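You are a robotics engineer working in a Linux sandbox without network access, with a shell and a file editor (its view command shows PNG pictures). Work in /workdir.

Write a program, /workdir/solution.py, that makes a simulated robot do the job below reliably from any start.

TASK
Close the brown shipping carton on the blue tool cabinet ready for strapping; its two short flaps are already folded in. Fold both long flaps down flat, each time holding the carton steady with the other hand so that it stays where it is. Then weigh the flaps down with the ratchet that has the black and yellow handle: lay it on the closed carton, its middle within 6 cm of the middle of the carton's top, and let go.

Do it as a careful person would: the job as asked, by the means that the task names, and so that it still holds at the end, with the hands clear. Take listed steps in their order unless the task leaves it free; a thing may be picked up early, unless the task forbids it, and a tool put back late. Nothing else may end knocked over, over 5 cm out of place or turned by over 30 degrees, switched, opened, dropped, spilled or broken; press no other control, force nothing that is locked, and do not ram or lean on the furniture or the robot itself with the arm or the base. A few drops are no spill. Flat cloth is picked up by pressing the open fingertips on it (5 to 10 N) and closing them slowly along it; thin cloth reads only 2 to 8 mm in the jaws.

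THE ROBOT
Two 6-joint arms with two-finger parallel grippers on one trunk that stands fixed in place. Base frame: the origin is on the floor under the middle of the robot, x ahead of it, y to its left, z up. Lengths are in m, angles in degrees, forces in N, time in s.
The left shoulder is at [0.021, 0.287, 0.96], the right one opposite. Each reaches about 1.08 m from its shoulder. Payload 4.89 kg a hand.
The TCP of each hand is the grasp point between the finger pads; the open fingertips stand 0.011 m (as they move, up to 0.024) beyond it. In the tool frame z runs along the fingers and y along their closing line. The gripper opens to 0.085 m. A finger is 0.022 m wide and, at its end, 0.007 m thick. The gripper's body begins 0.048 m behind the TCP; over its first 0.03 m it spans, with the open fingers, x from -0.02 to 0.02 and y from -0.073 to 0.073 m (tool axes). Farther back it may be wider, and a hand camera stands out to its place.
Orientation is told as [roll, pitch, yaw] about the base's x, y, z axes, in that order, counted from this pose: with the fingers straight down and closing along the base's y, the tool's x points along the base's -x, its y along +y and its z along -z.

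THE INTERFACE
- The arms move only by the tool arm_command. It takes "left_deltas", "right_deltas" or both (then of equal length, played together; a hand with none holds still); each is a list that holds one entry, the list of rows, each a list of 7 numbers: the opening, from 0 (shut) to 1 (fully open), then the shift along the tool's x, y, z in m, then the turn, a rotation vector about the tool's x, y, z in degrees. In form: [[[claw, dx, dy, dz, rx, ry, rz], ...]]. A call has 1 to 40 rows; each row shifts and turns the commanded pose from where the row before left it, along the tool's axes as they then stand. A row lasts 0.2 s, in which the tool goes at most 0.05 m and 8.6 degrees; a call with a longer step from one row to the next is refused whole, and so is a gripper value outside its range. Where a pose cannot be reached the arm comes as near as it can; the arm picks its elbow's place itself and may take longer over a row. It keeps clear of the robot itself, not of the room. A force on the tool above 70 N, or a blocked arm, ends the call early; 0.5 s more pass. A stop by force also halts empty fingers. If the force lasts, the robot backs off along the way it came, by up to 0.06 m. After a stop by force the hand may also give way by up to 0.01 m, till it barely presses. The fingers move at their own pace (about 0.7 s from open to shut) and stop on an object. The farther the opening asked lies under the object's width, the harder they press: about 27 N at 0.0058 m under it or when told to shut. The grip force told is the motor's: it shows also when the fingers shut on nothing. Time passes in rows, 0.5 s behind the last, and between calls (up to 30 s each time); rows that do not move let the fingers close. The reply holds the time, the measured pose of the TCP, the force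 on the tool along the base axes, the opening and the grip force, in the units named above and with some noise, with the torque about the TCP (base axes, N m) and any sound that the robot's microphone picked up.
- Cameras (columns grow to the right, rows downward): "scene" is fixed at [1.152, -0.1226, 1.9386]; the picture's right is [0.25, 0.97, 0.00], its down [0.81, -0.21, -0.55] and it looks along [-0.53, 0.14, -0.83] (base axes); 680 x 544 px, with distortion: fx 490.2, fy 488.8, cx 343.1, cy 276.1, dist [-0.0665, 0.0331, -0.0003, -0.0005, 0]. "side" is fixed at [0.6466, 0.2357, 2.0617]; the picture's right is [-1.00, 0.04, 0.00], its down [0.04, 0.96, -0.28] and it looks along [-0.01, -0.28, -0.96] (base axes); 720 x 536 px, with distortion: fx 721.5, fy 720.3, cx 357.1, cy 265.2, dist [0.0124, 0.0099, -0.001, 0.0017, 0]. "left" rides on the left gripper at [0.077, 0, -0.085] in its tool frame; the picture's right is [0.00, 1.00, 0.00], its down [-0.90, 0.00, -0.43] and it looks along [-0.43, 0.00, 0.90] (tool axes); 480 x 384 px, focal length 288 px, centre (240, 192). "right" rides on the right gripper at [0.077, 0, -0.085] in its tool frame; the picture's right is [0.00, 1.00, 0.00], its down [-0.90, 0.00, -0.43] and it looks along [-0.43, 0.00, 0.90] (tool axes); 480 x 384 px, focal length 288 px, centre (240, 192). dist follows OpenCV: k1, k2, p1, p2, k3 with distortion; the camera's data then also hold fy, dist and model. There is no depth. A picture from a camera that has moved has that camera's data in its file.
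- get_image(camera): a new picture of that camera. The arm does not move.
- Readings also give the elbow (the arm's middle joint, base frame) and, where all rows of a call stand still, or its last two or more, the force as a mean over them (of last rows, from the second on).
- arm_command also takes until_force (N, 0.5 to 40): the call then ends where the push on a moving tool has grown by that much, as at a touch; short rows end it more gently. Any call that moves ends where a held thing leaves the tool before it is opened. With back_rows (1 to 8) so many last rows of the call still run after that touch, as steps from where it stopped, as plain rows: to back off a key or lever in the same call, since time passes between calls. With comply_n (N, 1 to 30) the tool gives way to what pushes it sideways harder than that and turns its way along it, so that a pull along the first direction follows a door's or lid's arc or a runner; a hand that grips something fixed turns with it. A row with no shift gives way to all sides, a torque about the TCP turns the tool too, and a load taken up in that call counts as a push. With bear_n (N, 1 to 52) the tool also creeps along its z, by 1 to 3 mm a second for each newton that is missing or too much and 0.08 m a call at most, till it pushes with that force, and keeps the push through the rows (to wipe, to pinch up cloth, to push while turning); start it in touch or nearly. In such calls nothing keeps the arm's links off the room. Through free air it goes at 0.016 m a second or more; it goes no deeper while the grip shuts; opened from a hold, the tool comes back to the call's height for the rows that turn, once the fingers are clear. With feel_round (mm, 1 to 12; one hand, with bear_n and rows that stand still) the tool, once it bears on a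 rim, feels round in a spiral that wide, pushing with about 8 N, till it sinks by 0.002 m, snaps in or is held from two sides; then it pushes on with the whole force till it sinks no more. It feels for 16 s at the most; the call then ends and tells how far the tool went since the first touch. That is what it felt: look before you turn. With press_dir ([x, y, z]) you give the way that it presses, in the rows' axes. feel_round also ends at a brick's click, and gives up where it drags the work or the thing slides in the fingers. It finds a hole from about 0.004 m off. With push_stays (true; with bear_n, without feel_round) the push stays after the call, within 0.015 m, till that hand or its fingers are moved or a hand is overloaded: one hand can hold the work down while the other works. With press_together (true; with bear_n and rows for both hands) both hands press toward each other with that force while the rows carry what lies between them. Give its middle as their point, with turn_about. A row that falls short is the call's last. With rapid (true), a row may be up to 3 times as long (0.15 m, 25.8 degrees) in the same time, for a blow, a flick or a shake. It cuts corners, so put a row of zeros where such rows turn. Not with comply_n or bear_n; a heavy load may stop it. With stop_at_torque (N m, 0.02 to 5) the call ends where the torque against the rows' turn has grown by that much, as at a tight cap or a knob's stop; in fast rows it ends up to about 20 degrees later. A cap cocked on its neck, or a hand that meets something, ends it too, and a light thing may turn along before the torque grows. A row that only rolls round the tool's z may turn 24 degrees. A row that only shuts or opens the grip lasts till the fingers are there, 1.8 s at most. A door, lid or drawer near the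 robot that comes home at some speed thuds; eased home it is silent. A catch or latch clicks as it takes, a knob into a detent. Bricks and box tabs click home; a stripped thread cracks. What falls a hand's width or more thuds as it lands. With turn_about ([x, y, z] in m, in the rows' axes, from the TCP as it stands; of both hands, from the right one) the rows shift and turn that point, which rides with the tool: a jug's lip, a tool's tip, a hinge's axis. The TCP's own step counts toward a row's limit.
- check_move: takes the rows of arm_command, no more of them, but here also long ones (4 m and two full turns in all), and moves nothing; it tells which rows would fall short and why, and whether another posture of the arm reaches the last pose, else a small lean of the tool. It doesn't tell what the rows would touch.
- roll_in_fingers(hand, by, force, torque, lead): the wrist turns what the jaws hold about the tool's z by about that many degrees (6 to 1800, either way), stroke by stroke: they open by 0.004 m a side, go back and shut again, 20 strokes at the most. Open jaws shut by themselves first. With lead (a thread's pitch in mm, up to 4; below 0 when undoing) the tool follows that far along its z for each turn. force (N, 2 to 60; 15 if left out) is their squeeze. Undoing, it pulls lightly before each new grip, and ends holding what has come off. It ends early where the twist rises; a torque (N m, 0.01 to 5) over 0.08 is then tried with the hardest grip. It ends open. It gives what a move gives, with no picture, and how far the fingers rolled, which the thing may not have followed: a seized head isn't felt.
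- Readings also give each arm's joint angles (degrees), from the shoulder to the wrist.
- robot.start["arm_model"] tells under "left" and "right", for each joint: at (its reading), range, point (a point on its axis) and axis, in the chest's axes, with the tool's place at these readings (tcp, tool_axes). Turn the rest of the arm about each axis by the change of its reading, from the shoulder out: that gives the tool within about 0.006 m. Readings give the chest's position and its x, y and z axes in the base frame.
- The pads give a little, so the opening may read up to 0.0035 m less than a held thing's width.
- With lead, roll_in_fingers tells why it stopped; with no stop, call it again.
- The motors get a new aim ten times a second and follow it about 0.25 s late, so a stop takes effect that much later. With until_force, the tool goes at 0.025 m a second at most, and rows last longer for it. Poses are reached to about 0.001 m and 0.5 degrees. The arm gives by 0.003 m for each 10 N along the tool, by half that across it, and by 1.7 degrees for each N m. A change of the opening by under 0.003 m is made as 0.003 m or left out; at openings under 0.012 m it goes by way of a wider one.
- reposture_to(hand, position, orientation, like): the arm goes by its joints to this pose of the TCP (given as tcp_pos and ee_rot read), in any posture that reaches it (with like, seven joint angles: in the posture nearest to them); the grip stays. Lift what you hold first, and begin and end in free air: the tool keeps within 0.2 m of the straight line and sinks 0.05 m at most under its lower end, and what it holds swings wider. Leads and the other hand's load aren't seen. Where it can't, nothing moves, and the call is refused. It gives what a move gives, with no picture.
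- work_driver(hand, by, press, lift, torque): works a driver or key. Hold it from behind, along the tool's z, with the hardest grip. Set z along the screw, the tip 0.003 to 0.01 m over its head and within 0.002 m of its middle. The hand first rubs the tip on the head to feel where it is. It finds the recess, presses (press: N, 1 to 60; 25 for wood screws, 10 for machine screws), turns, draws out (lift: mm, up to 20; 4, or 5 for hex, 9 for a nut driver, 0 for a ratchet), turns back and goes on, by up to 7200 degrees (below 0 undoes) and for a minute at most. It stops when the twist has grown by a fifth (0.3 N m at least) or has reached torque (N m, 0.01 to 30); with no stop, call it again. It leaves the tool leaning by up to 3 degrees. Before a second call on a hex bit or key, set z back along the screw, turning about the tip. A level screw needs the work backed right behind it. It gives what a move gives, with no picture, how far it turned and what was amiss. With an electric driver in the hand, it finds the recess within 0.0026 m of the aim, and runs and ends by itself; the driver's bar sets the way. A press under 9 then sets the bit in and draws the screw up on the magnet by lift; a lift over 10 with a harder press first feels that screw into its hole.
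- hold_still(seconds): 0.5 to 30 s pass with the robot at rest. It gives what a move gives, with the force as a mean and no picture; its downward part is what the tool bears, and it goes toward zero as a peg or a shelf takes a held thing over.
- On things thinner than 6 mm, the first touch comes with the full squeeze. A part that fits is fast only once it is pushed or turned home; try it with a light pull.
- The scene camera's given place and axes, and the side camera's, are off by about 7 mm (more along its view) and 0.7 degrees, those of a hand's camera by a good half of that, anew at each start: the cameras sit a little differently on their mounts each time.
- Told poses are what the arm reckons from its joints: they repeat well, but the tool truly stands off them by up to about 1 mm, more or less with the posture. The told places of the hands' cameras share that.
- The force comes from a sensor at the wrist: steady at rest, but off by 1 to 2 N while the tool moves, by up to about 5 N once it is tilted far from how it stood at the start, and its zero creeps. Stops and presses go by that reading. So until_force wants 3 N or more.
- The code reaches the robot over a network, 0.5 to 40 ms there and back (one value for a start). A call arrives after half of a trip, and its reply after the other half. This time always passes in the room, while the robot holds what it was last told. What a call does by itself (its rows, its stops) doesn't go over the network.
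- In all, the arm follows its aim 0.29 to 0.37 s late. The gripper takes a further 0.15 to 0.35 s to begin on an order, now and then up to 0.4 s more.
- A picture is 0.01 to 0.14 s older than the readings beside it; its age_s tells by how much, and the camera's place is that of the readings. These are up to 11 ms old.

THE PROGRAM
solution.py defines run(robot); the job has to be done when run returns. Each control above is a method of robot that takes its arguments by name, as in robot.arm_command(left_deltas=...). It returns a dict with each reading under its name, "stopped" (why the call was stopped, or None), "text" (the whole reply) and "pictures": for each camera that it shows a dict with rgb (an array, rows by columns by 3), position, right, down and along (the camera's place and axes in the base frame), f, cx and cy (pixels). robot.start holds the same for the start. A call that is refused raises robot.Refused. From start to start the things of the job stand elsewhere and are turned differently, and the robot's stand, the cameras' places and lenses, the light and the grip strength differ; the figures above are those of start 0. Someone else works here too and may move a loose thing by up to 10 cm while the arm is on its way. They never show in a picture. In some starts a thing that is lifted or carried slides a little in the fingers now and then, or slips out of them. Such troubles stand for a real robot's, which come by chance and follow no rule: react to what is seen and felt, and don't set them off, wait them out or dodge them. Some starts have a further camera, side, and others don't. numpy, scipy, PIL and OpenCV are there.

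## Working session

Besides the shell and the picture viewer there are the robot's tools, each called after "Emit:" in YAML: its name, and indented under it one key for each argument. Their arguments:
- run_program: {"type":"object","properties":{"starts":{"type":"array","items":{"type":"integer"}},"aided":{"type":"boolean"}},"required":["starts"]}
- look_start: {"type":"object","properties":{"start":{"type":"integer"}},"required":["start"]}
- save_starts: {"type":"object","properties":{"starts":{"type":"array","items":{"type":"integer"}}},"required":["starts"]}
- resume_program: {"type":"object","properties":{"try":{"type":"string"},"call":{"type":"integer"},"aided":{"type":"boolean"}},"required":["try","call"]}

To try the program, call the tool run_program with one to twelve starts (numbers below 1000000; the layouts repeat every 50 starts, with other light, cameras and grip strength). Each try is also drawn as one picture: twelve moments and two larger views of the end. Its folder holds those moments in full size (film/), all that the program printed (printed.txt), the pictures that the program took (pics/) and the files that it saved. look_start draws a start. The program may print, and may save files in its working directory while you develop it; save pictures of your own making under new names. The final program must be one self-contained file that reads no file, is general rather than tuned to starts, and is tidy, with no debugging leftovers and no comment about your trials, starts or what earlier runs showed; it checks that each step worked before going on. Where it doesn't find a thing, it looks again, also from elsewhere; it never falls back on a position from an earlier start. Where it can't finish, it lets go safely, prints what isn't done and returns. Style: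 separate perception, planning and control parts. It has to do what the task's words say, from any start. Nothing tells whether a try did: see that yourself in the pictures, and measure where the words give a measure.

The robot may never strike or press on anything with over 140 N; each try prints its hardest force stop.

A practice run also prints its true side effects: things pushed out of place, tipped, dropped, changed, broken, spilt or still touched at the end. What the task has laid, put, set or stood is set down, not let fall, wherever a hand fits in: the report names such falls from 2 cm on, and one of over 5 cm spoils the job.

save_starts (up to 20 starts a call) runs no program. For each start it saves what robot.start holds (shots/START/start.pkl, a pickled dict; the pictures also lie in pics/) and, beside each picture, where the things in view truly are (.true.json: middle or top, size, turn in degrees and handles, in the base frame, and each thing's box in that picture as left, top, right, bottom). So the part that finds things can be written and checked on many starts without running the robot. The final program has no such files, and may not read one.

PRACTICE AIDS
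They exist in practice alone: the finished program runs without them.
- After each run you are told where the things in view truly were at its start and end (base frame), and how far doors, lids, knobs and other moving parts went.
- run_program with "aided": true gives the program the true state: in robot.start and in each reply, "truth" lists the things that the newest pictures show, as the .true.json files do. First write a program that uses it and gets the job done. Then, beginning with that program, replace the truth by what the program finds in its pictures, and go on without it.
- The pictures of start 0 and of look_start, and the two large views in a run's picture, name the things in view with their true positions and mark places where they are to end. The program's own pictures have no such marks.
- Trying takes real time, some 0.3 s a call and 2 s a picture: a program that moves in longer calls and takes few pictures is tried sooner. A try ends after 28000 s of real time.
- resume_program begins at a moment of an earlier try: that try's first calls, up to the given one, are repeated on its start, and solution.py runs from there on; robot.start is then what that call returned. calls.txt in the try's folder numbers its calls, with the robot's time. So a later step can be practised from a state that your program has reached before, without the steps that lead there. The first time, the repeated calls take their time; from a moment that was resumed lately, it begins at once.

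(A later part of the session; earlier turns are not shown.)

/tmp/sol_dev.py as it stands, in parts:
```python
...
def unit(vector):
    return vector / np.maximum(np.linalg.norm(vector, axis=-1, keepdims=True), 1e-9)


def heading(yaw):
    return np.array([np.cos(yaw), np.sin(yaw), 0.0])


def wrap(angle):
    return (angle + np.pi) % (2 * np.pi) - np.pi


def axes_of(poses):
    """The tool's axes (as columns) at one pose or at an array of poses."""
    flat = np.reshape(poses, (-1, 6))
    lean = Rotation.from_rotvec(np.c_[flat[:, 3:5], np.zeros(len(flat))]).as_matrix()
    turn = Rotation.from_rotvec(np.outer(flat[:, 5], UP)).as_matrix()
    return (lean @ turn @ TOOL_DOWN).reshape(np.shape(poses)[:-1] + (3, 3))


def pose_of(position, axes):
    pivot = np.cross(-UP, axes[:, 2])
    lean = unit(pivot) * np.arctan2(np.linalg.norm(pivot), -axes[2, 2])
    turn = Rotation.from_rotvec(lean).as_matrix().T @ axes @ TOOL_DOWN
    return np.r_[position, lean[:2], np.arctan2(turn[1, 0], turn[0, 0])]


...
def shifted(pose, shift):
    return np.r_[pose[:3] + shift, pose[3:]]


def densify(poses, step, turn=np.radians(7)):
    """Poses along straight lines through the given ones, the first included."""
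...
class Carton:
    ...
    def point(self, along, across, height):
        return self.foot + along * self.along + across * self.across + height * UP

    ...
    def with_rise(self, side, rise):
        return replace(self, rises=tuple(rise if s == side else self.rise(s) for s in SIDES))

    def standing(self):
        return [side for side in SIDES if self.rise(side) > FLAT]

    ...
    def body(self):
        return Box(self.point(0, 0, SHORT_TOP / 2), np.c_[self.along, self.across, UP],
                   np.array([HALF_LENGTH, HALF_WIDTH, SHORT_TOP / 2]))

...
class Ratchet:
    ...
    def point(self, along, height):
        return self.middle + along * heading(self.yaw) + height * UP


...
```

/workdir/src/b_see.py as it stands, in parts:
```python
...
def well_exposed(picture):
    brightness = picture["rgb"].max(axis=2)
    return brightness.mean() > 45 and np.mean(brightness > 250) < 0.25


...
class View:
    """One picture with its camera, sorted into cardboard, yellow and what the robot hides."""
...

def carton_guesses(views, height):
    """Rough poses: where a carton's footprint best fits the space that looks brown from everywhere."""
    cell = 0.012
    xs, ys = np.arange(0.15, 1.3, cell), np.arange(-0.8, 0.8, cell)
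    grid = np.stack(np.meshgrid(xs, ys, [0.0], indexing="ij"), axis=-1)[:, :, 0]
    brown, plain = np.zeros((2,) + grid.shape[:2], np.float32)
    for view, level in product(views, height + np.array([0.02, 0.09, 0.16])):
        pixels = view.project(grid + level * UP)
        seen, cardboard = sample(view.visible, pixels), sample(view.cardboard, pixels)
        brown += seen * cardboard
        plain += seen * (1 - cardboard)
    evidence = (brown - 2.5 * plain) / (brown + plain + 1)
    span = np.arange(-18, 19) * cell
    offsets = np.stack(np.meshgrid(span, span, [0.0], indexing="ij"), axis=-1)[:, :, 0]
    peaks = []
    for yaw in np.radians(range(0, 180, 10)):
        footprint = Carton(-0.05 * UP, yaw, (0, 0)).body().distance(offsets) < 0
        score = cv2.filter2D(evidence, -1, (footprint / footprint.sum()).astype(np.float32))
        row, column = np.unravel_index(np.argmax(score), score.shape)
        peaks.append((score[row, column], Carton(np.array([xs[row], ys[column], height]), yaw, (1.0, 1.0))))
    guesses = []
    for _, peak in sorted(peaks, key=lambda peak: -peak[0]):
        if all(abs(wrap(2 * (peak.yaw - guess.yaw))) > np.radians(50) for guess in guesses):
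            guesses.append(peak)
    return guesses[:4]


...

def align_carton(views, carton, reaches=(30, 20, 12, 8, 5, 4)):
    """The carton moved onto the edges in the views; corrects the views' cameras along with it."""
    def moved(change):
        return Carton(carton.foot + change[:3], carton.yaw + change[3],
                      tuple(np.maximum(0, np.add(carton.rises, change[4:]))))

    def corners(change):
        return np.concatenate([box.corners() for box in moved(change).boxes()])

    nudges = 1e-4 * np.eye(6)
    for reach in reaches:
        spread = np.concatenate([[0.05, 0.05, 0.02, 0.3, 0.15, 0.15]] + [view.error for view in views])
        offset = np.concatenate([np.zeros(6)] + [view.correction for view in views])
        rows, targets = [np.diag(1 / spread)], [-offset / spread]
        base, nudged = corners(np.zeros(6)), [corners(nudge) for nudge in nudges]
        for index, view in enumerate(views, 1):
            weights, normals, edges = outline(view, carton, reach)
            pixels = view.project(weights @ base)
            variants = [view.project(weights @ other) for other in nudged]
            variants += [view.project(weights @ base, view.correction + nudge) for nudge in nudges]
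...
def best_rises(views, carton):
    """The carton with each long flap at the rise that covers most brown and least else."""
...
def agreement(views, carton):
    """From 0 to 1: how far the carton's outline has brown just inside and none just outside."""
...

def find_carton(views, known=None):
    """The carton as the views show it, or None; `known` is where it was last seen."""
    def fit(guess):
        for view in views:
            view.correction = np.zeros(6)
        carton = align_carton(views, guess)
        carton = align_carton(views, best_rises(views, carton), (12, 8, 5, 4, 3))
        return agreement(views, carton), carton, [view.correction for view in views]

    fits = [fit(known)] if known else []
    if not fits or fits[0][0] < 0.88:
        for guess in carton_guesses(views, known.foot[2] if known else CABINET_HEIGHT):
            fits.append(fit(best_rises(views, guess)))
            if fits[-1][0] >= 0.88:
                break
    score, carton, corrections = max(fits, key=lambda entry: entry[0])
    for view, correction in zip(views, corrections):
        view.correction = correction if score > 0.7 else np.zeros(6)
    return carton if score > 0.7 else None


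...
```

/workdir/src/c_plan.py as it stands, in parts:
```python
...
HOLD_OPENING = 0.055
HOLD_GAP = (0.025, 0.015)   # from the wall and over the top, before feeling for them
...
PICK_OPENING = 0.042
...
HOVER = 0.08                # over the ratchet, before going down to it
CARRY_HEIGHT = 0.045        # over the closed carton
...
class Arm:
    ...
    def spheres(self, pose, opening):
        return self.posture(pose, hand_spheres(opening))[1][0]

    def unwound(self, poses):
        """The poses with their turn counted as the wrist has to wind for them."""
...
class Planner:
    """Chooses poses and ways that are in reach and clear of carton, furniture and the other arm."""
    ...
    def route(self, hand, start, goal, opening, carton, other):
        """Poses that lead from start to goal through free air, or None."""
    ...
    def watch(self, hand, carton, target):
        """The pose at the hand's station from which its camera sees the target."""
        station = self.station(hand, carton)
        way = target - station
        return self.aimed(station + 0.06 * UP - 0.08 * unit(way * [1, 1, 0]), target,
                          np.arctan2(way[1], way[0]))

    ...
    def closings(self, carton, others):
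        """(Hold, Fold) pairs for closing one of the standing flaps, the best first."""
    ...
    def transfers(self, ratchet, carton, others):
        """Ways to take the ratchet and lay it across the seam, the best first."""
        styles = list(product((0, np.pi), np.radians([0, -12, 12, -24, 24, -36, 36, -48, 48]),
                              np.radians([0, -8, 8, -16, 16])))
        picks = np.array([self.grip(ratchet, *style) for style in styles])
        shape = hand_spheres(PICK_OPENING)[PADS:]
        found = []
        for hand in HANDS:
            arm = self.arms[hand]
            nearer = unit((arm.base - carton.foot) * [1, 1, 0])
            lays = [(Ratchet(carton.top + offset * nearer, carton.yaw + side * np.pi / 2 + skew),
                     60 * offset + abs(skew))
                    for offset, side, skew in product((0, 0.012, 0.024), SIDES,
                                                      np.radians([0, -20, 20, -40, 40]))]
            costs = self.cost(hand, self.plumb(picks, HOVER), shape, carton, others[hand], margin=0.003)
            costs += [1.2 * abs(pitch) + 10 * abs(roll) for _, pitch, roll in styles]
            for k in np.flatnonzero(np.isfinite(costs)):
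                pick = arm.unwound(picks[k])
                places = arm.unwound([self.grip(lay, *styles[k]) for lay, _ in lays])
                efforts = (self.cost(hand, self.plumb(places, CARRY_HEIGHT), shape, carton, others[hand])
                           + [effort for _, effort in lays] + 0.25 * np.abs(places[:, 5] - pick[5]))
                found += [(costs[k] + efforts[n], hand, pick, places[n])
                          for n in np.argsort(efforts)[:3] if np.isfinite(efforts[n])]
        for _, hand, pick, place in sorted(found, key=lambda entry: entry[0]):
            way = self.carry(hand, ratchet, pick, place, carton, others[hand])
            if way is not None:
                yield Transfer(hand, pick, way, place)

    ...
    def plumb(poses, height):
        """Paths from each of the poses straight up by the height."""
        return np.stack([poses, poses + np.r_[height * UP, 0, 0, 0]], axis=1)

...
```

```bash
cd /workdir && cat > src/d_control.py <<'EOF'
# =============================================================================
# Control
# =============================================================================

FREE_STEP, CARRY_STEP, NEAR_STEP, FEEL_STEP = 0.04, 0.02, 0.005, 0.001      # lengths of a row
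MAX_ROWS = 40
STIFFNESS = 2500.0          # of a hand that bears on the carton, per metre
TOUCH, BUMP = 3.5, 6.0      # a contact that is sought, and one that is not
HOLD_PUSH = (3.0, 8.0)      # on the carton's wall and on its top
SHAFT_WIDTHS = (0.011, 0.021)
CENTRED = 0.04              # how far from the top's middle the ratchet may be left
ATTEMPTS = 10


class Trouble(Exception):
    """A step did not work."""


class Rig:
    """The robot's arms and cameras, spoken to in poses."""

    def __init__(self, robot, arms):
        self.robot, self.arms = robot, arms
        self.reading = dict(robot.start)
        self.cameras = list(robot.start["pictures"])
        self.openings = dict.fromkeys(HANDS, FULL_OPENING)

    def pose(self, hand):
        turn = Rotation.from_euler("xyz", self.reading[f"{hand}_ee_rot"], degrees=True).as_matrix()
        return self.arms[hand].unwound(pose_of(self.reading[f"{hand}_tcp_pos"], turn @ TOOL_DOWN))

    def width(self, hand):
        return self.reading[f"{hand}_gripper_width"]

    def force(self, hand):
        """The force on the hand, as a mean at rest."""
        self.reading.update(self.robot.hold_still(seconds=0.6))
        return np.array(self.reading[f"{hand}_ft_force"])

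    def others(self):
        """For each hand, the spheres round the other arm."""
        return {OTHER[hand]: self.arms[hand].spheres(self.pose(hand), min(self.width(hand), FULL_OPENING))
                for hand in HANDS}

    def view(self, camera):
        for _ in range(4):
            self.reading.update(self.robot.get_image(camera=camera))
            picture = self.reading["pictures"][camera]
            if well_exposed(picture):
                break
        return View(camera, picture, np.concatenate(list(self.others().values())))

    def play(self, hand, steps, **options):
        """Runs steps (shift and turn, in the tool's axes); gives the reason if they were stopped."""
        rows = [[self.openings[hand] / FULL_OPENING, *map(float, step)] for step in steps]
        for first in range(0, len(rows), MAX_ROWS):
            self.reading.update(self.robot.arm_command(**{f"{hand}_deltas": [rows[first:first + MAX_ROWS]]},
                                                       **options))
            if self.reading["stopped"]:
                return self.reading["stopped"]
        return None

    def follow(self, hand, poses, step=FREE_STEP, **options):
        """Moves through the poses, pausing at sharp corners; gives the reason if it was stopped."""
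        path = densify([self.pose(hand), *self.arms[hand].unwound(poses)], step)
        axes, legs = axes_of(path), np.diff(path[:, :3], axis=0)
        steps = []
        for k, leg in enumerate(legs):
            if k and unit(leg) @ unit(legs[k - 1]) < 0.7 and np.linalg.norm(legs[k - 1]) > NEAR_STEP:
                steps.append(np.zeros(6))
            turn = Rotation.from_matrix(axes[k].T @ axes[k + 1]).as_rotvec(degrees=True)
            steps.append(np.r_[leg @ axes[k], turn])
        return self.play(hand, steps + [np.zeros(6)], **options)

    def nudge(self, hand, shift, step=NEAR_STEP, **options):
        return self.follow(hand, [shifted(self.pose(hand), shift)], step, **options)

    def feel(self, hand, direction, reach, force=TOUCH):
        """Creeps along the direction; tells whether it touched something within the reach."""
        return bool(self.nudge(hand, direction * reach, FEEL_STEP * max(1, reach / 0.038), until_force=force))

    def press(self, hand, push, unloaded):
        """Bears on what the hand touches with about that push; tells whether it got there."""
        for _ in range(6):
            missing = push + self.force(hand) - unloaded
            if np.linalg.norm(missing) < 1.5:
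                return True
            self.nudge(hand, np.clip(missing / STIFFNESS, -0.002, 0.002))
        return False

    def set_opening(self, hand, opening):
        if opening != self.openings[hand]:
            self.openings[hand] = opening
            self.play(hand, np.zeros((4, 6)))


class Job:
    """The steps of the job, each checked by sight or touch before the next."""

    def __init__(self, robot):
        self.planner = Planner(robot.start)
        self.rig = Rig(robot, self.planner.arms)
        self.carton = None
        self.level = None       # the height of the cabinet's top, once it has been felt
        self.views = []
        self.ways_out = {}      # for each hand that is close to something, the pose to back off to
        self.setbacks = 0

    # --- moving and looking

    def travel(self, hand, goal, opening, carton=None):
        """Takes the hand through free air to the goal."""
        rig = self.rig
        way = self.planner.route(hand, rig.pose(hand), goal, max(opening, rig.openings[hand]),
                                 carton or self.carton, rig.others()[hand])
        if way is None:
            raise Trouble(f"there is no clear way for the {hand} hand")
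        rig.openings[hand] = opening
        if rig.follow(hand, way) or np.linalg.norm(rig.pose(hand)[:3] - goal[:3]) > 0.02:
            raise Trouble(f"the {hand} hand did not get through")

    def back_off(self):
        """Takes the hands off what they touch, the last to come first."""
        while self.ways_out:
            hand, pose = self.ways_out.popitem()
            self.rig.follow(hand, [pose], CARRY_STEP)

    def stand_back(self, carton):
        """Takes both hands to their stations, from where they watch the carton."""
        self.back_off()
        stations = {hand: self.planner.watch(hand, carton, carton.top) for hand in HANDS}
        for hand in sorted(HANDS, key=lambda hand: -self.rig.pose(hand)[2]):
            if np.linalg.norm((self.rig.pose(hand) - self.planner.arms[hand].unwound(stations[hand]))) > 0.08:
                self.travel(hand, stations[hand], FULL_OPENING, carton)

    def survey(self):
        """Looks through all cameras; tells whether the carton was seen."""
        self.views = [self.rig.view(camera) for camera in self.rig.cameras]
        carton = find_carton(self.views, self.carton, self.level)
        self.carton = carton or self.carton
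        return carton is not None

    def carton_shift(self):
        """Looks again, and gives how far the carton's corners are from where they were taken to be."""
        before = self.carton
        self.survey()
        return cdist(before.body().corners(), self.carton.body().corners()).min(axis=1).max()

    def locate_carton(self):
        """Finds the carton with the hands out of the way, turning their cameras if need be."""
        if self.carton or self.survey():
            self.stand_back(self.carton)
            if self.survey():
                return
        for bearing in np.radians([0, -25, 25]):
            self.stand_back(Carton(0.7 * heading(bearing) + CABINET_HEIGHT * UP, 0, (np.pi / 2,) * 2))
            if self.survey():
                return
        raise Trouble("the carton is not to be seen")

    # --- closing the flaps

    def close_flaps(self):
        self.locate_carton()
        for _ in range(4):
            if not self.carton.standing():
                return
            hold, fold = self.choose_closing()
            self.hold_carton(hold)
            self.fold_flap(fold.hand, fold.side)
            self.locate_carton()
        raise Trouble("a flap does not stay down")

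    def choose_closing(self):
        rig, planner = self.rig, self.planner
        others = rig.others()
        plans = [(hold, fold) for hold, fold in planner.closings(self.carton, others)[:12]
                 if planner.route(hold.hand, rig.pose(hold.hand), hold.entry, FULL_OPENING,
                                  self.carton, others[hold.hand]) is not None]
        if not plans:
            raise Trouble("the hands cannot reach the carton together")
        return plans[self.setbacks // 2 % len(plans)]

    def hold_carton(self, hold):
        """Sets one finger against the carton's wall and one on its top, and bears on both."""
        rig, hand = self.rig, hold.hand
        self.travel(hand, hold.entry, HOLD_OPENING)
        if self.carton_shift() > 0.015:
            raise Trouble("the carton has been moved")
        self.ways_out[hand] = hold.entry
        if rig.follow(hand, [hold.ready], NEAR_STEP, until_force=BUMP):
            raise Trouble("the holding hand met something early")
        unloaded = rig.force(hand)
        if not (rig.feel(hand, hold.inward, HOLD_GAP[0] + 0.015)
                and rig.feel(hand, -UP, HOLD_GAP[1] + 0.015, BUMP)):
            raise Trouble("the holding hand did not find the carton")
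        if not rig.press(hand, HOLD_PUSH[0] * hold.inward - HOLD_PUSH[1] * UP, unloaded):
            raise Trouble("the holding hand got no firm hold")
        if self.carton_shift() > 0.02:
            raise Trouble("the carton has been moved")

    def fold_flap(self, hand, side):
        """Sweeps the flap down with shut fingers and presses it flat."""
        rig = self.rig
        fold, cost = self.planner.fold(hand, self.carton, side, rig.others()[hand])
        if not np.isfinite(cost):
            raise Trouble("the flap is out of reach")
        self.travel(hand, fold.arc[0], 0.0)
        self.ways_out[hand] = fold.arc[0]
        touched = rig.follow(hand, fold.arc[1:], NEAR_STEP, until_force=TOUCH + 1) or rig.feel(hand, -UP, 0.022)
        over = rig.pose(hand)[2] - fold.flat[2]
        if not touched or abs(over) > 0.012:
            raise Trouble("the flap did not come to rest at the carton's top")
        self.level = self.carton.foot[2] + over
        self.carton = self.carton.with_rise(side, 0)

    # --- moving the ratchet

    def weigh_down(self):
        self.close_flaps()
        transfer, ratchet = self.choose_transfer(self.locate_ratchet())
        self.pick(transfer, ratchet)
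        self.lay(transfer)
        self.locate_carton()
        ratchet = self.locate_ratchet()
        if self.carton.standing():
            raise Trouble("a flap has come up again")
        if np.linalg.norm(ratchet.middle - self.carton.top) > CENTRED:
            raise Trouble("the ratchet is not in the middle of the top")

    def look_at(self, target, distance, hands=HANDS):
        """Takes a hand's camera to the target; gives the ratchet if it shows there."""
        rig = self.rig
        others = rig.others()
        looks = self.planner.looks(target, self.carton, others, distance)
        for hand, pose in sorted(looks, key=lambda look: look[0] not in hands)[:10]:
            if self.planner.route(hand, rig.pose(hand), pose, FULL_OPENING, self.carton, others[hand]) is not None:
                self.travel(hand, pose, FULL_OPENING)
                ratchet = find_ratchet(rig.view(hand), self.carton)
                if hand not in hands or ratchet is None:
                    self.stand_back(self.carton)
                return ratchet
        return None

    def locate_ratchet(self):
        """The ratchet from the last views, or else from a search on and round the carton."""
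        carton = self.carton
        sightings = [(np.linalg.norm(view.eye - ratchet.middle) / view.focal[0], ratchet) for view in self.views
                     if (ratchet := find_ratchet(view, carton))]
        if sightings:
            return min(sightings, key=lambda sighting: sighting[0])[1]
        around = [carton.point(0.28 * np.cos(angle), 0.23 * np.sin(angle), 0)
                  for angle in np.radians(range(0, 360, 45))]
        for target in [carton.top] + around:
            if ratchet := self.look_at(target, 0.36, hands=()):
                return ratchet
        raise Trouble("the ratchet is not to be seen")

    def choose_transfer(self, ratchet):
        """A transfer, and the ratchet as the hand that is to take it sees it from close by."""
        for look in range(2):
            transfers = self.planner.transfers(ratchet, self.carton, self.rig.others())
            transfer = next(transfers, None)
            if transfer is None:
                raise Trouble("the ratchet is out of reach")
            if look:
                return transfer, ratchet
            ratchet = self.look_at(ratchet.point(-0.03, 0), 0.28, [transfer.hand])
            if ratchet is None:
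                raise Trouble("the ratchet is not where it seemed to be")

    def pick(self, transfer, ratchet):
        """Shuts the fingers on the ratchet's shaft, having seen that it still lies between them."""
        rig, hand = self.rig, transfer.hand
        hover, collar = shifted(transfer.pick, HOVER * UP), ratchet.point(COLLAR_AT, HANDLE_HEIGHT)
        self.travel(hand, hover, PICK_OPENING)
        self.ways_out[hand] = hover
        for height in (0.04, 0):
            if rig.follow(hand, [shifted(transfer.pick, height * UP)], NEAR_STEP, until_force=TOUCH + 1):
                raise Trouble("the fingers met something on the way down")
            seen = collar_seen(rig.view(hand), collar)
            if seen is None or np.linalg.norm(seen - collar) > 0.012:
                raise Trouble("the ratchet has been moved")
        rig.set_opening(hand, 0.0)
        if not self.has_ratchet(hand):
            rig.set_opening(hand, PICK_OPENING)
            raise Trouble("the fingers missed the ratchet's shaft")

    def has_ratchet(self, hand):
        return SHAFT_WIDTHS[0] < self.rig.width(hand) < SHAFT_WIDTHS[1]

    def lay(self, transfer):
        """Carries the ratchet over the carton and sets it down."""
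        rig, hand = self.rig, transfer.hand
        del self.ways_out[hand]
        stopped = rig.follow(hand, transfer.way, CARRY_STEP)
        if stopped or not self.has_ratchet(hand):
            raise Trouble(f"the ratchet slipped out of the fingers {stopped}")
        self.set_down(hand, transfer.place)

    def set_down(self, hand, place):
        rig = self.rig
        self.ways_out[hand] = shifted(place, HOVER * UP)
        stopped = rig.follow(hand, [shifted(place, 0.012 * UP)], NEAR_STEP, until_force=BUMP)
        stopped = stopped or rig.feel(hand, -UP, 0.025)
        held = self.has_ratchet(hand)
        rig.set_opening(hand, PICK_OPENING)
        if not held:
            raise Trouble("the ratchet slipped out of the fingers")

    # --- the whole

    def complete(self, step):
        """Tries the step till it has worked; tells whether it did."""
        for self.setbacks in range(ATTEMPTS):
            try:
                step()
                return True
            except (Trouble, self.rig.robot.Refused) as trouble:
                print(f"Setback: {trouble}.")
                self.back_off()
        return False


def run(robot):
    job = Job(robot)
    if not job.complete(job.close_flaps):
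        print("Not done: the flaps are not both down, and the ratchet is not on the carton.")
    elif not job.complete(job.weigh_down):
        print("Not done: the flaps were folded, but the ratchet does not weigh them down.")
    else:
        print("Done: the carton is closed and the ratchet lies on it.")
EOF
python3 - <<'EOF'
import re
p='/workdir/src/b_see.py'; s=open(p).read()
s=s.replace('''def align_carton(views, carton, reaches=(30, 20, 12, 8, 5, 4)):
    """The carton moved onto the edges in the views; corrects the views' cameras along with it."""''','''def align_carton(views, carton, height_error, reaches):
    """The carton moved onto the edges in the views; corrects the views' cameras along with it."""''')
s=s.replace("[[0.05, 0.05, 0.02, 0.3, 0.15, 0.15]]","[[0.05, 0.05, height_error, 0.3, 0.15, 0.15]]")
s=s.replace('''def find_carton(views, known=None):
    """The carton as the views show it, or None; `known` is where it was last seen."""
    def fit(guess):
        for view in views:
            view.correction = np.zeros(6)
        carton = align_carton(views, guess)
        carton = align_carton(views, best_rises(views, carton), (12, 8, 5, 4, 3))
''','''def find_carton(views, known=None, level=None):
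    """The carton as the views show it, or None.

    `known` is where it was last seen, `level` the height that it stands at if that has been felt.
    """
    height, height_error = (level, 1e-5) if level else (CABINET_HEIGHT, 0.02)

    def fit(guess):
        for view in views:
            view.correction = np.zeros(6)
        carton = replace(guess, foot=np.r_[guess.foot[:2], height])
        carton = align_carton(views, carton, height_error, (30, 20, 12, 8, 5, 4))
        carton = align_carton(views, best_rises(views, carton), height_error, (12, 8, 5, 4, 3))
''')
s=s.replace("carton_guesses(views, known.foot[2] if known else CABINET_HEIGHT)","carton_guesses(views, height)")
open(p,'w').write(s)
p='/workdir/src/c_plan.py'; s=open(p).read()
s=s.replace("self.plumb(places, CARRY_HEIGHT)","self.plumb(places, HOVER)")
open(p,'w').write(s)
EOF
mkdir -p dbg; cat > dbg/tail.py <<'EOF'


# ---- debug tail (development only)
import time as _time
np.set_printoptions(precision=1, suppress=True, linewidth=200)
_LOG = []
def _log(*a):
    _LOG.append(' '.join(str(x) for x in a)); open('log.txt', 'w').write('\n'.join(_LOG) + '\n')
def _truth(rig):
    t = rig.reading.get('truth') or []
    _T.update({x['name'].replace('empty shipping ', ''): x for x in t})
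    return _T
_T = {}
def _wrap(cls, name, after):
    old = getattr(cls, name)
    def new(self, *a, **k):
        r = old(self, *a, **k); after(self, r, *a, **k); return r
    setattr(cls, name, new)
def _t(rig): return '[%.0f]' % rig.reading['time_s']
def _after_survey(job, r):
    c = job.carton; T = _truth(job.rig); e = ''
    if c is None: _log(_t(job.rig), 'survey none'); return
    if 'carton' in T:
        e = np.r_[(c.foot - np.r_[T['carton']['centre'][:2], 0.96]) * 1000, np.degrees(wrap(2 * (c.yaw - np.radians(T['carton']['yaw']))) / 2)]
    _log(_t(job.rig), 'survey', r, c.foot * 1000, '%.1f' % np.degrees(c.yaw), np.degrees(c.rises), 'agr %.2f' % agreement(job.views, c), 'err', e,
         [T[k].get('now') for k in ('carton front flap', 'carton back flap', 'carton left flap', 'carton right flap') if k in T], 'F', [job.rig.reading[h + '_ft_force'] for h in HANDS])
_wrap(Job, 'survey', _after_survey)
_wrap(Rig, 'view', lambda rig, r, cam: _truth(rig))
def _after_play(rig, r, hand, steps, **k):
    p = rig.pose(hand)
    _log('   ', _t(rig), 'play', hand, len(steps), k or '', p[:3] * 1000, np.degrees(p[3:]), 'w %.1f' % (1000 * rig.width(hand)), 'F', rig.reading[hand + '_ft_force'], (r or '')[:70])
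_wrap(Rig, 'play', _after_play)
_wrap(Rig, 'force', lambda rig, r, hand: _log('    force', hand, r))
_wrap(Job, 'hold_carton', lambda job, r, hold: _log(_t(job.rig), 'held', hold.hand, 'off seat', (job.rig.pose(hold.hand) - hold.seated)[:3] * 1000, 'inward', hold.inward, 'tilt %.0f' % np.degrees(np.hypot(*hold.seated[3:5]))))
_wrap(Job, 'fold_flap', lambda job, r, hand, side: _log(_t(job.rig), 'folded', hand, side, 'level %.4f' % job.level, 'tilt %.0f' % np.degrees(np.hypot(*job.rig.pose(hand)[3:5])), 'holder F', job.rig.reading[OTHER[hand] + '_ft_force']))
_find = find_ratchet
def find_ratchet(view, carton):
    q = _find(view, carton); e = ''
    if q is not None and 'ratchet' in _T:
        yaw = np.radians(_T['ratchet']['yaw']); d = (q.middle - _T['ratchet']['centre']) * 1000
        e = np.r_[d @ heading(yaw), d @ heading(yaw + np.pi / 2), np.degrees(wrap(q.yaw - yaw))]
    _log('  ratchet', view.camera, q and (q.middle * 1000, '%.0f' % np.degrees(q.yaw)), 'err', e)
    return q
_collar = collar_seen
def collar_seen(view, expected):
    q = _collar(view, expected); _log('  collar', None if q is None else (q - expected) * 1000); return q
_print = print
def print(*a):
    _log('PRINT', *a); _print(*a)
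EOF
cat > build.sh <<'EOF'
#!/bin/bash
# build.sh [debug tails...]
cd /workdir
python3 - "$@" <<'PY'
import sys,glob
s='\n\n\n'.join(open(f).read().strip('\n') for f in sorted(glob.glob('src/*.py')))+'\n'
for t in sys.argv[1:]: s+=open('dbg/%s.py'%t).read()
open('solution.py','w').write(s); compile(s,'solution.py','exec'); print(s.count('\n'),'lines')
PY
EOF
chmod +x build.sh; ./build.sh tail
```

```text
1231 lines
```

Emit:
run_program:
  starts: [1]
  aided: true

```text
start 1: the program ran to its end; ended at 155 s after 92 calls; force stops 0; side effects: none; picture: runs/008_start1/film.png
truly, at the start (base frame, m): empty shipping carton middle [0.63, -0.148, 1.051], turned 93.0 degrees; empty shipping carton front flap middle [0.71, -0.144, 1.192], turned to -35.2 degrees (shut -90.0, open 60.0); empty shipping carton back flap middle [0.55, -0.152, 1.192], turned to -35.2 degrees (shut -90.0, open 60.0); ratchet middle [0.544, 0.142, 0.976], turned 4.0 degrees; empty shipping carton left flap middle [0.635, -0.254, 1.142], turned to -90.0 degrees (shut -90.0, open 60.0); empty shipping carton right flap middle [0.625, -0.042, 1.142], turned to -90.0 degrees (shut -90.0, open 60.0); aluminium block middle [0.633, -0.208, 1.016], turned 3.0 degrees; aluminium block middle [0.627, -0.088, 1.016], turned 3.0 degrees
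truly, at the end (base frame, m): empty shipping carton middle [0.63, -0.149, 1.051], turned 93.0 degrees; empty shipping carton front flap middle [0.687, -0.147, 1.147], turned to -90.0 degrees (shut -90.0, open 60.0); empty shipping carton back flap middle [0.574, -0.152, 1.147], turned to -90.0 degrees (shut -90.0, open 60.0); ratchet middle [0.622, -0.147, 1.165], turned 2.0 degrees; empty shipping carton left flap middle [0.635, -0.255, 1.142], turned to -90.0 degrees (shut -90.0, open 60.0)
truly, parts that move: empty shipping carton front flap turns from -90 (shut) to 60 (open) degrees: -35.2 at the start, -90 to -35.2 on the way, -90 at the end; empty shipping carton back flap turns from -90 (shut) to 60 (open) degrees: -35.2 at the start, -90 to -35.2 on the way, -90 at the end; empty shipping carton left flap turns from -90 (shut) to 60 (open) degrees: -90 at the start, -90 to -90 on the way, -90 at the end; empty shipping carton right flap turns from -90 (shut) to 60 (open) degrees: -90 at the start, -90 to -90 on the way, -90 at the end; top tool cabinet drawer slides from 0 (shut) to 375 (open) mm: 0 at the start, 0 to 0 on the way, 0 at the end; second tool cabinet drawer slides from 0 (shut) to 375 (open) mm: 0 at the start, 0 to 0 on the way, 0 at the end; third tool cabinet drawer slides from 0 (shut) to 375 (open) mm: 0 at the start, 0 to 0 on the way, 0 at the end
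Done: the carton is closed and the ratchet lies on it.
```

View /workdir/runs/008_start1/film.png

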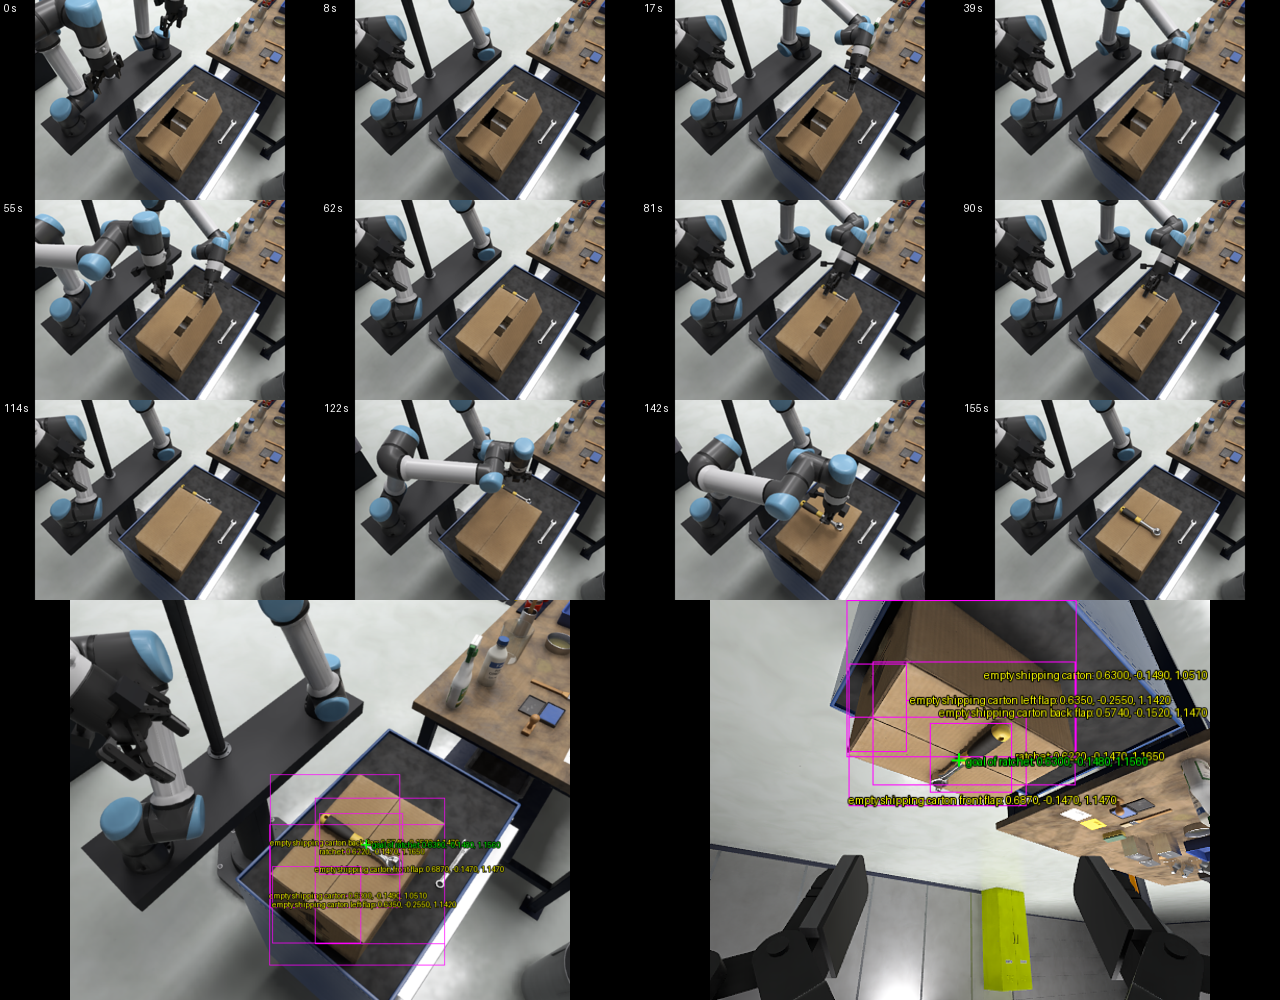

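```bash
cd /workdir; cat runs/008_start1/log.txt | cut -c1-260
```

```text
[0] survey True [ 631.3 -144.4  955.5] 92.9 [54.7 54.9] agr 0.98 err [ 1.3  3.6 -4.5 -0.1] [-35.2, -35.2, -90.0, -90.0] F [[0.0, 0.0, 0.0], [0.0, 0.0, 0.0]]
    [5] play left 17  [ 376.3  325.9 1454.8] [-41.6 -22.7 -61.3] w 85.2 F [-2.5, 0.0, -0.8] 
    [8] play right 12  [ 385.5 -337.4 1433.6] [ 22.5 -29.   38.1] w 85.2 F [-0.1, -2.7, 2.1] 
[8] survey True [ 627.7 -144.4  956.5] 93.0 [54.9 54.5] agr 0.96 err [-2.3  3.6 -3.5 -0. ] [-35.2, -35.2, -90.0, -90.0] F [[-2.1, 0.2, -0.4], [-0.1, -2.7, 2.1]]
    [17] play left 16  [ 630.3   85.4 1165.7] [ -50.  -21. -157.] w 55.2 F [-2.4, -0.2, -0.3] 
[17] survey True [ 628.5 -146.8  958.3] 92.9 [55.2 54.8] agr 0.97 err [-1.5  1.2 -1.7 -0.1] [-35.2, -35.2, -90.0, -90.0] F [[-2.4, -0.2, -0.3], [0.3, -2.8, 2.2]]
    [20] play left 10 {'until_force': 6.0} [ 646.6   49.7 1144.9] [ -49.6  -21.2 -157.3] w 55.2 F [-2.2, 0.5, -0.5] 
    force left [-2.2  0.4 -0.5]
    [28] play left 39 {'until_force': 3.5} [ 647.4   19.9 1145. ] [ -49.5  -21.2 -157.3] w 55.6 F [-2.5, 1.4, -0.9] stopped in row 31 (left hand): the force on the tool changed by as muc
    [32] play left 32 {'until_force': 6.0} [ 647.6   20.  1132.2] [ -49.6  -21.2 -157.3] w 55.6 F [-2.3, 0.4, 0.0] stopped in row 15 (left hand): the force on the tool changed by as muc
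    force left [-2.2  0.4 -0.2]
    [34] play left 2  [ 647.6   19.7 1132.2] [ -49.5  -21.2 -157.3] w 55.6 F [-2.1, 3.0, 1.9] 
    force left [-2.1  3.5  1.9]
    [36] play left 2  [ 647.6   19.6 1131.7] [ -49.7  -21.4 -157.4] w 56.0 F [-1.5, 3.2, 5.3] 
    force left [-1.7  3.   5.4]
    [38] play left 2  [ 647.4   19.4 1131.4] [ -49.8  -21.4 -157.4] w 56.4 F [-1.0, 3.2, 7.4] 
    force left [-1.1  3.2  7.3]
[39] survey True [ 627.9 -146.9  958.2] 93.1 [55.  54.5] agr 0.95 err [-2.1  1.1 -1.8  0.1] [-35.5, -35.5, -90.0, -90.0] F [[-1.1, 3.2, 7.3], [0.1, -3.0, 1.9]]
[39] held left off seat [-0.4 -5.5  1.3] inward [ 0.1 -1.  -0. ] tilt 54
    [43] play right 9  [ 527.8 -151.4 1277.1] [ -2.5 -14.8  25.7] w 0.0 F [0.4, -0.5, 1.0] 
    [49] play right 28 {'until_force': 4.5} [ 589.6 -147.5 1180.3] [ -2.5 -14.8  25.7] w 0.0 F [0.2, -0.8, 1.1] 
    [52] play right 24 {'until_force': 3.5} [ 589.5 -148.1 1174.1] [ -2.5 -14.8  25.7] w 0.0 F [0.8, -1.0, 2.4] stopped in row 11 (right hand): the force on the tool changed by as mu
[52] folded right 1 level 0.9583 tilt 15 holder F [-2.0, 0.7, 1.0]
    [55] play right 8  [ 527.2 -151.1 1276.4] [ -2.5 -14.8  25.7] w 0.0 F [0.3, -0.4, 1.5] 
    [56] play left 5  [ 639.    53.6 1148.2] [ -49.7  -21.1 -157.4] w 54.8 F [-2.2, -0.5, -0.8] stopped in row 3 (left hand): the held thing left the tool; the comman
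    [58] play right 9  [ 385.3 -336.8 1436. ] [ 22.7 -28.9  38.3] w 85.2 F [0.5, -2.7, 2.1] 
    [62] play left 16  [ 375.3  326.8 1456.3] [-41.8 -22.3 -61.6] w 84.8 F [-1.9, -0.4, -0.8] 
[62] survey True [ 626.3 -145.1  958.3] 92.9 [54.3  0. ] agr 0.97 err [-3.7  3.9 -1.7 -0.1] [-35.8, -90.0, -90.0, -90.0] F [[-1.9, -0.4, -0.8], [-0.3, -3.1, 1.7]]
    [69] play left 14  [ 555.1   74.5 1178.6] [-45.2  -2.1   2.4] w 54.8 F [-2.3, -0.3, 0.2] 
[69] survey True [ 628.6 -146.8  958.3] 93.1 [54.4  0. ] agr 0.97 err [-1.4  2.2 -1.7  0.1] [-35.8, -90.0, -90.0, -90.0] F [[-2.3, -0.3, 0.2], [0.2, -3.1, 1.8]]
    [72] play left 10 {'until_force': 6.0} [ 557.7   35.  1157.6] [-45.1  -2.5   2.9] w 54.8 F [-1.8, -0.4, 0.1] 
    force left [-1.9 -0.1  0.1]
    [81] play left 39 {'until_force': 3.5} [ 559.3    6.1 1156.7] [-45.   -2.5   2.9] w 55.2 F [-2.1, 0.9, -0.4] stopped in row 33 (left hand): the force on the tool changed by as muc
    [85] play left 32 {'until_force': 6.0} [ 559.2    6.2 1141.9] [-45.2  -2.4   2.8] w 55.2 F [-2.3, -0.5, 2.3] stopped in row 20 (left hand): the force on the tool changed by as muc
    force left [-2.1 -1.   2.1]
    [87] play left 2  [ 559.3    6.  1141.7] [-45.3  -2.5   2.9] w 55.6 F [-2.3, 2.7, 4.9] 
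    force left [-2.5  3.1  5.3]
    [89] play left 2  [ 559.3    5.9 1141.4] [-45.4  -2.6   2.9] w 55.6 F [-2.5, 2.9, 6.6] 
    force left [-2.8  2.9  7.2]
[90] survey True [ 628.9 -146.7  958.3] 93.1 [54.4  0. ] agr 0.96 err [-1.1  2.3 -1.7  0.1] [-36.0, -90.0, -90.0, -90.0] F [[-2.8, 2.9, 7.2], [0.1, -3.0, 2.0]]
[90] held left off seat [ 0.9 -4.7 -0.7] inward [ 0.1 -1.  -0. ] tilt 45
    [94] play right 11  [ 729.6 -241.4 1279.5] [ 0.1 -0.  25.6] w 0.0 F [-0.5, -0.4, 0.2] 
    [101] play right 29 {'until_force': 4.5} [ 667.5 -245.3 1179.6] [ 0.1 -0.  25.6] w 0.0 F [0.0, -0.2, 0.6] 
    [104] play right 24 {'until_force': 3.5} [ 667.4 -245.7 1172.1] [ 0.1 -0.  25.6] w 0.0 F [0.2, -0.1, 0.8] stopped in row 11 (right hand): the force on the tool changed by as mu
[104] folded right -1 level 0.9589 tilt 0 holder F [-2.4, -0.4, 1.8]
    [106] play right 8  [ 730.  -241.2 1278.8] [-0.2  0.1 25.6] w 0.0 F [-0.2, -0.2, -0.5] 
    [108] play left 5  [ 555.    75.2 1176.8] [-45.1  -2.4   3. ] w 54.8 F [-2.2, -0.6, -0.3] 
    [110] play right 11  [ 385.2 -337.1 1434.6] [ 22.5 -29.1  38. ] w 85.2 F [0.0, -2.6, 2.0] 
    [114] play left 14  [ 376.7  324.5 1458.4] [-41.6 -22.2 -62.2] w 84.8 F [-2.4, 0.0, -0.7] 
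[114] survey True [ 626.1 -146.4  958.9] 93.0 [0. 0.] agr 0.98 err [-3.9  2.6 -1.1  0. ] [-90.0, -90.0, -90.0, -90.0] F [[-2.4, 0.0, -0.7], [-0.1, -2.9, 1.6]]
[114] survey True [ 626.1 -146.3  958.9] 93.0 [0. 0.] agr 0.98 err [-3.9  2.7 -1.1  0. ] [-90.0, -90.0, -90.0, -90.0] F [[-2.4, 0.0, -0.7], [-0.1, -2.9, 1.6]]
  ratchet scene (array([534.9, 149.3, 958.9]), '2') err [-8.5  7.9 -1.8]
  ratchet right (array([539.5, 146.2, 958.9]), '2') err [-4.2  4.5 -2. ]
  ratchet left None err 
  ratchet side (array([538.2, 146.3, 958.9]), '3') err [-5.5  4.7 -1. ]
    [122] play right 26  [ 530.9  102.2 1135.2] [ 14.7   8.5 -59.7] w 85.2 F [-0.4, -1.3, -1.1] 
  ratchet right (array([547.8, 143.9, 958.9]), '4') err [ 3.9  1.6 -0.5]
    [126] play right 13  [ 580.8  145.6 1065.3] [-0.1 -0.2  3.5] w 42.4 F [0.2, -0.4, 0.1] 
    [129] play right 10 {'until_force': 4.5} [ 580.   146.1 1024.5] [0.3 0.2 3.4] w 42.4 F [-0.2, -0.2, 0.1] 
  collar [-1.7  2.2  0. ]
    [131] play right 9 {'until_force': 4.5} [579.6 145.6 984.2] [-0.1 -0.1  3.4] w 42.4 F [0.1, -0.4, -0.1] 
  collar [-1.  2.  0.]
    [133] play right 4  [579.6 145.5 984.4] [-0.1 -0.1  3.4] w 15.2 F [0.3, -0.4, 0.3] 
    [142] play right 39  [ 658.7 -143.4 1219.8] [-0.1 -0.1  3.4] w 15.2 F [0.2, 0.4, -2.4] 
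    [144] play right 8 {'until_force': 6.0} [ 658.  -145.1 1185.4] [-0.1 -0.1  2.9] w 15.2 F [0.3, -0.3, -2.4] 
    [148] play right 26 {'until_force': 3.5} [ 657.9 -145.5 1173.2] [-0.1 -0.1  2.9] w 15.2 F [0.0, 0.1, -2.3] stopped in row 15 (right hand): the force on the tool changed by as mu
    [150] play right 4  [ 657.9 -145.5 1173.2] [-0.1 -0.1  2.9] w 42.4 F [0.1, -0.3, -0.1] 
    [151] play right 6  [ 657.7 -144.5 1253.6] [-0.   0.4  2.9] w 42.4 F [0.4, -0.3, -0.1] 
    [154] play right 12  [ 385.5 -336.2 1435.2] [ 22.6 -28.7  38.4] w 85.2 F [0.1, -2.4, 1.8] 
[154] survey True [ 626.  -146.2  958.9] 93.0 [0. 0.] agr 0.96 err [-4.   2.8 -1.1  0. ] [-90.0, -90.0, -90.0, -90.0] F [[-2.4, 0.1, -0.6], [0.1, -2.4, 1.8]]
  ratchet scene (array([ 617.8, -144.7, 1147.9]), '1') err [-4.1  2.4 -0.6]
  ratchet right (array([ 621.1, -145.4, 1147.9]), '2') err [-0.9  1.6 -0.5]
  ratchet left (array([ 618.8, -137.5, 1147.9]), '6') err [-2.9  9.6  4. ]
  ratchet side (array([ 617.8, -144.8, 1147.9]), '3') err [-4.1  2.3  1. ]
PRINT Done: the carton is closed and the ratchet lies on it.
```

```bash
cd /workdir && python3 - <<'EOF'
p='/workdir/src/d_control.py'; s=open(p).read()
old=s[s.index('    def press(self'):s.index('    def set_opening')]
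new='''    def press(self, hand, push, unloaded):
        """Bears on what the hand touches with that push, and keeps it up till the hand next moves."""
        direction = unit(push)
        self.play(hand, np.zeros((10, 6)), bear_n=float((push - unloaded) @ direction), push_stays=True,
                  press_dir=(direction @ axes_of(self.pose(hand))).tolist())

'''
s=s.replace(old,new)
s=s.replace('''        if not rig.press(hand, HOLD_PUSH[0] * hold.inward - HOLD_PUSH[1] * UP, unloaded):
            raise Trouble("the holding hand got no firm hold")
''','''        rig.press(hand, HOLD_PUSH[0] * hold.inward - HOLD_PUSH[1] * UP, unloaded)
        if (rig.force(hand) - unloaded) @ UP < HOLD_PUSH[1] / 2:
            raise Trouble("the holding hand got no firm hold")
''')
s=s.replace("self.ways_out[hand] = hold.entry","self.ways_out[hand] = (HOLD_OPENING + 0.008, hold.entry)")
s=s.replace("self.ways_out[hand] = fold.arc[0]","self.ways_out[hand] = (0.0, fold.arc[0])")
s=s.replace("self.ways_out[hand] = hover","self.ways_out[hand] = (PICK_OPENING, hover)")
s=s.replace("self.ways_out[hand] = shifted(place, HOVER * UP)","self.ways_out[hand] = (PICK_OPENING, shifted(place, HOVER * UP))")
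s=s.replace('''            hand, pose = self.ways_out.popitem()
''','''            hand, (opening, pose) = self.ways_out.popitem()
            self.rig.set_opening(hand, opening)
''')
open(p,'w').write(s)
p='/workdir/dbg/tail.py'; s=open(p).read()
s=s.replace("'F', rig.reading[hand + '_ft_force'], (r or '')[:70])","'F', rig.reading[hand + '_ft_force'], 'o', rig.reading[OTHER[hand] + '_ft_force'], rig.reading[OTHER[hand] + '_grip_force'], (r or '')[:70])")
s=s.replace("len(steps), k or '',","len(steps), [*k.values()][:1] or '',")
open(p,'w').write(s)
EOF
./build.sh tail
```

```text
1230 lines
```

Emit:
run_program:
  starts: [0]
  aided: true

```text
start 0: the program ran to its end; ended at 144 s after 111 calls; force stops 0; side effects: none; picture: runs/009_start0/film.png
truly, at the start (base frame, m): empty shipping carton middle [0.8, 0.067, 1.051], turned 0.0 degrees; empty shipping carton front flap middle [0.8, -0.013, 1.192], turned to -35.2 degrees (shut -90.0, open 60.0); empty shipping carton back flap middle [0.8, 0.147, 1.192], turned to -35.2 degrees (shut -90.0, open 60.0); ratchet middle [0.895, -0.168, 0.976], turned 84.0 degrees; empty shipping carton left flap middle [0.694, 0.067, 1.142], turned to -90.0 degrees (shut -90.0, open 60.0)
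truly, at the end (base frame, m): empty shipping carton middle [0.802, 0.067, 1.051], turned 0.0 degrees; empty shipping carton front flap middle [0.802, 0.01, 1.147], turned to -90.0 degrees (shut -90.0, open 60.0); empty shipping carton back flap middle [0.802, 0.123, 1.147], turned to -90.0 degrees (shut -90.0, open 60.0); ratchet middle [0.969, -0.217, 0.976], turned 105.0 degrees
truly, parts that move: empty shipping carton front flap turns from -90 (shut) to 60 (open) degrees: -35.2 at the start, -90 to -35.2 on the way, -90 at the end; empty shipping carton back flap turns from -90 (shut) to 60 (open) degrees: -35.2 at the start, -90 to -35.2 on the way, -90 at the end; empty shipping carton left flap turns from -90 (shut) to 60 (open) degrees: -90 at the start, -90 to -90 on the way, -90 at the end; empty shipping carton right flap turns from -90 (shut) to 60 (open) degrees: -90 at the start, -90 to -90 on the way, -90 at the end; top tool cabinet drawer slides from 0 (shut) to 375 (open) mm: 0 at the start, 0 to 0 on the way, 0 at the end; second tool cabinet drawer slides from 0 (shut) to 375 (open) mm: 0 at the start, 0 to 0 on the way, 0 at the end; third tool cabinet drawer slides from 0 (shut) to 375 (open) mm: 0 at the start, 0 to 0 on the way, 0 at the end
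Setback: the ratchet has been moved.
Setback: the ratchet is out of reach.
Setback: the ratchet is out of reach.
Setback: the ratchet is out of reach.
Setback: the ratchet is out of reach.
Setback: the ratchet is out of reach.
Setback: the ratchet is out of reach.
Setback: the ratchet is out of reach.
Setback: the ratchet is out of reach.
Setback: the ratchet is out of reach.
Not done: the flaps were folded, but the ratchet does not weigh them down.
```

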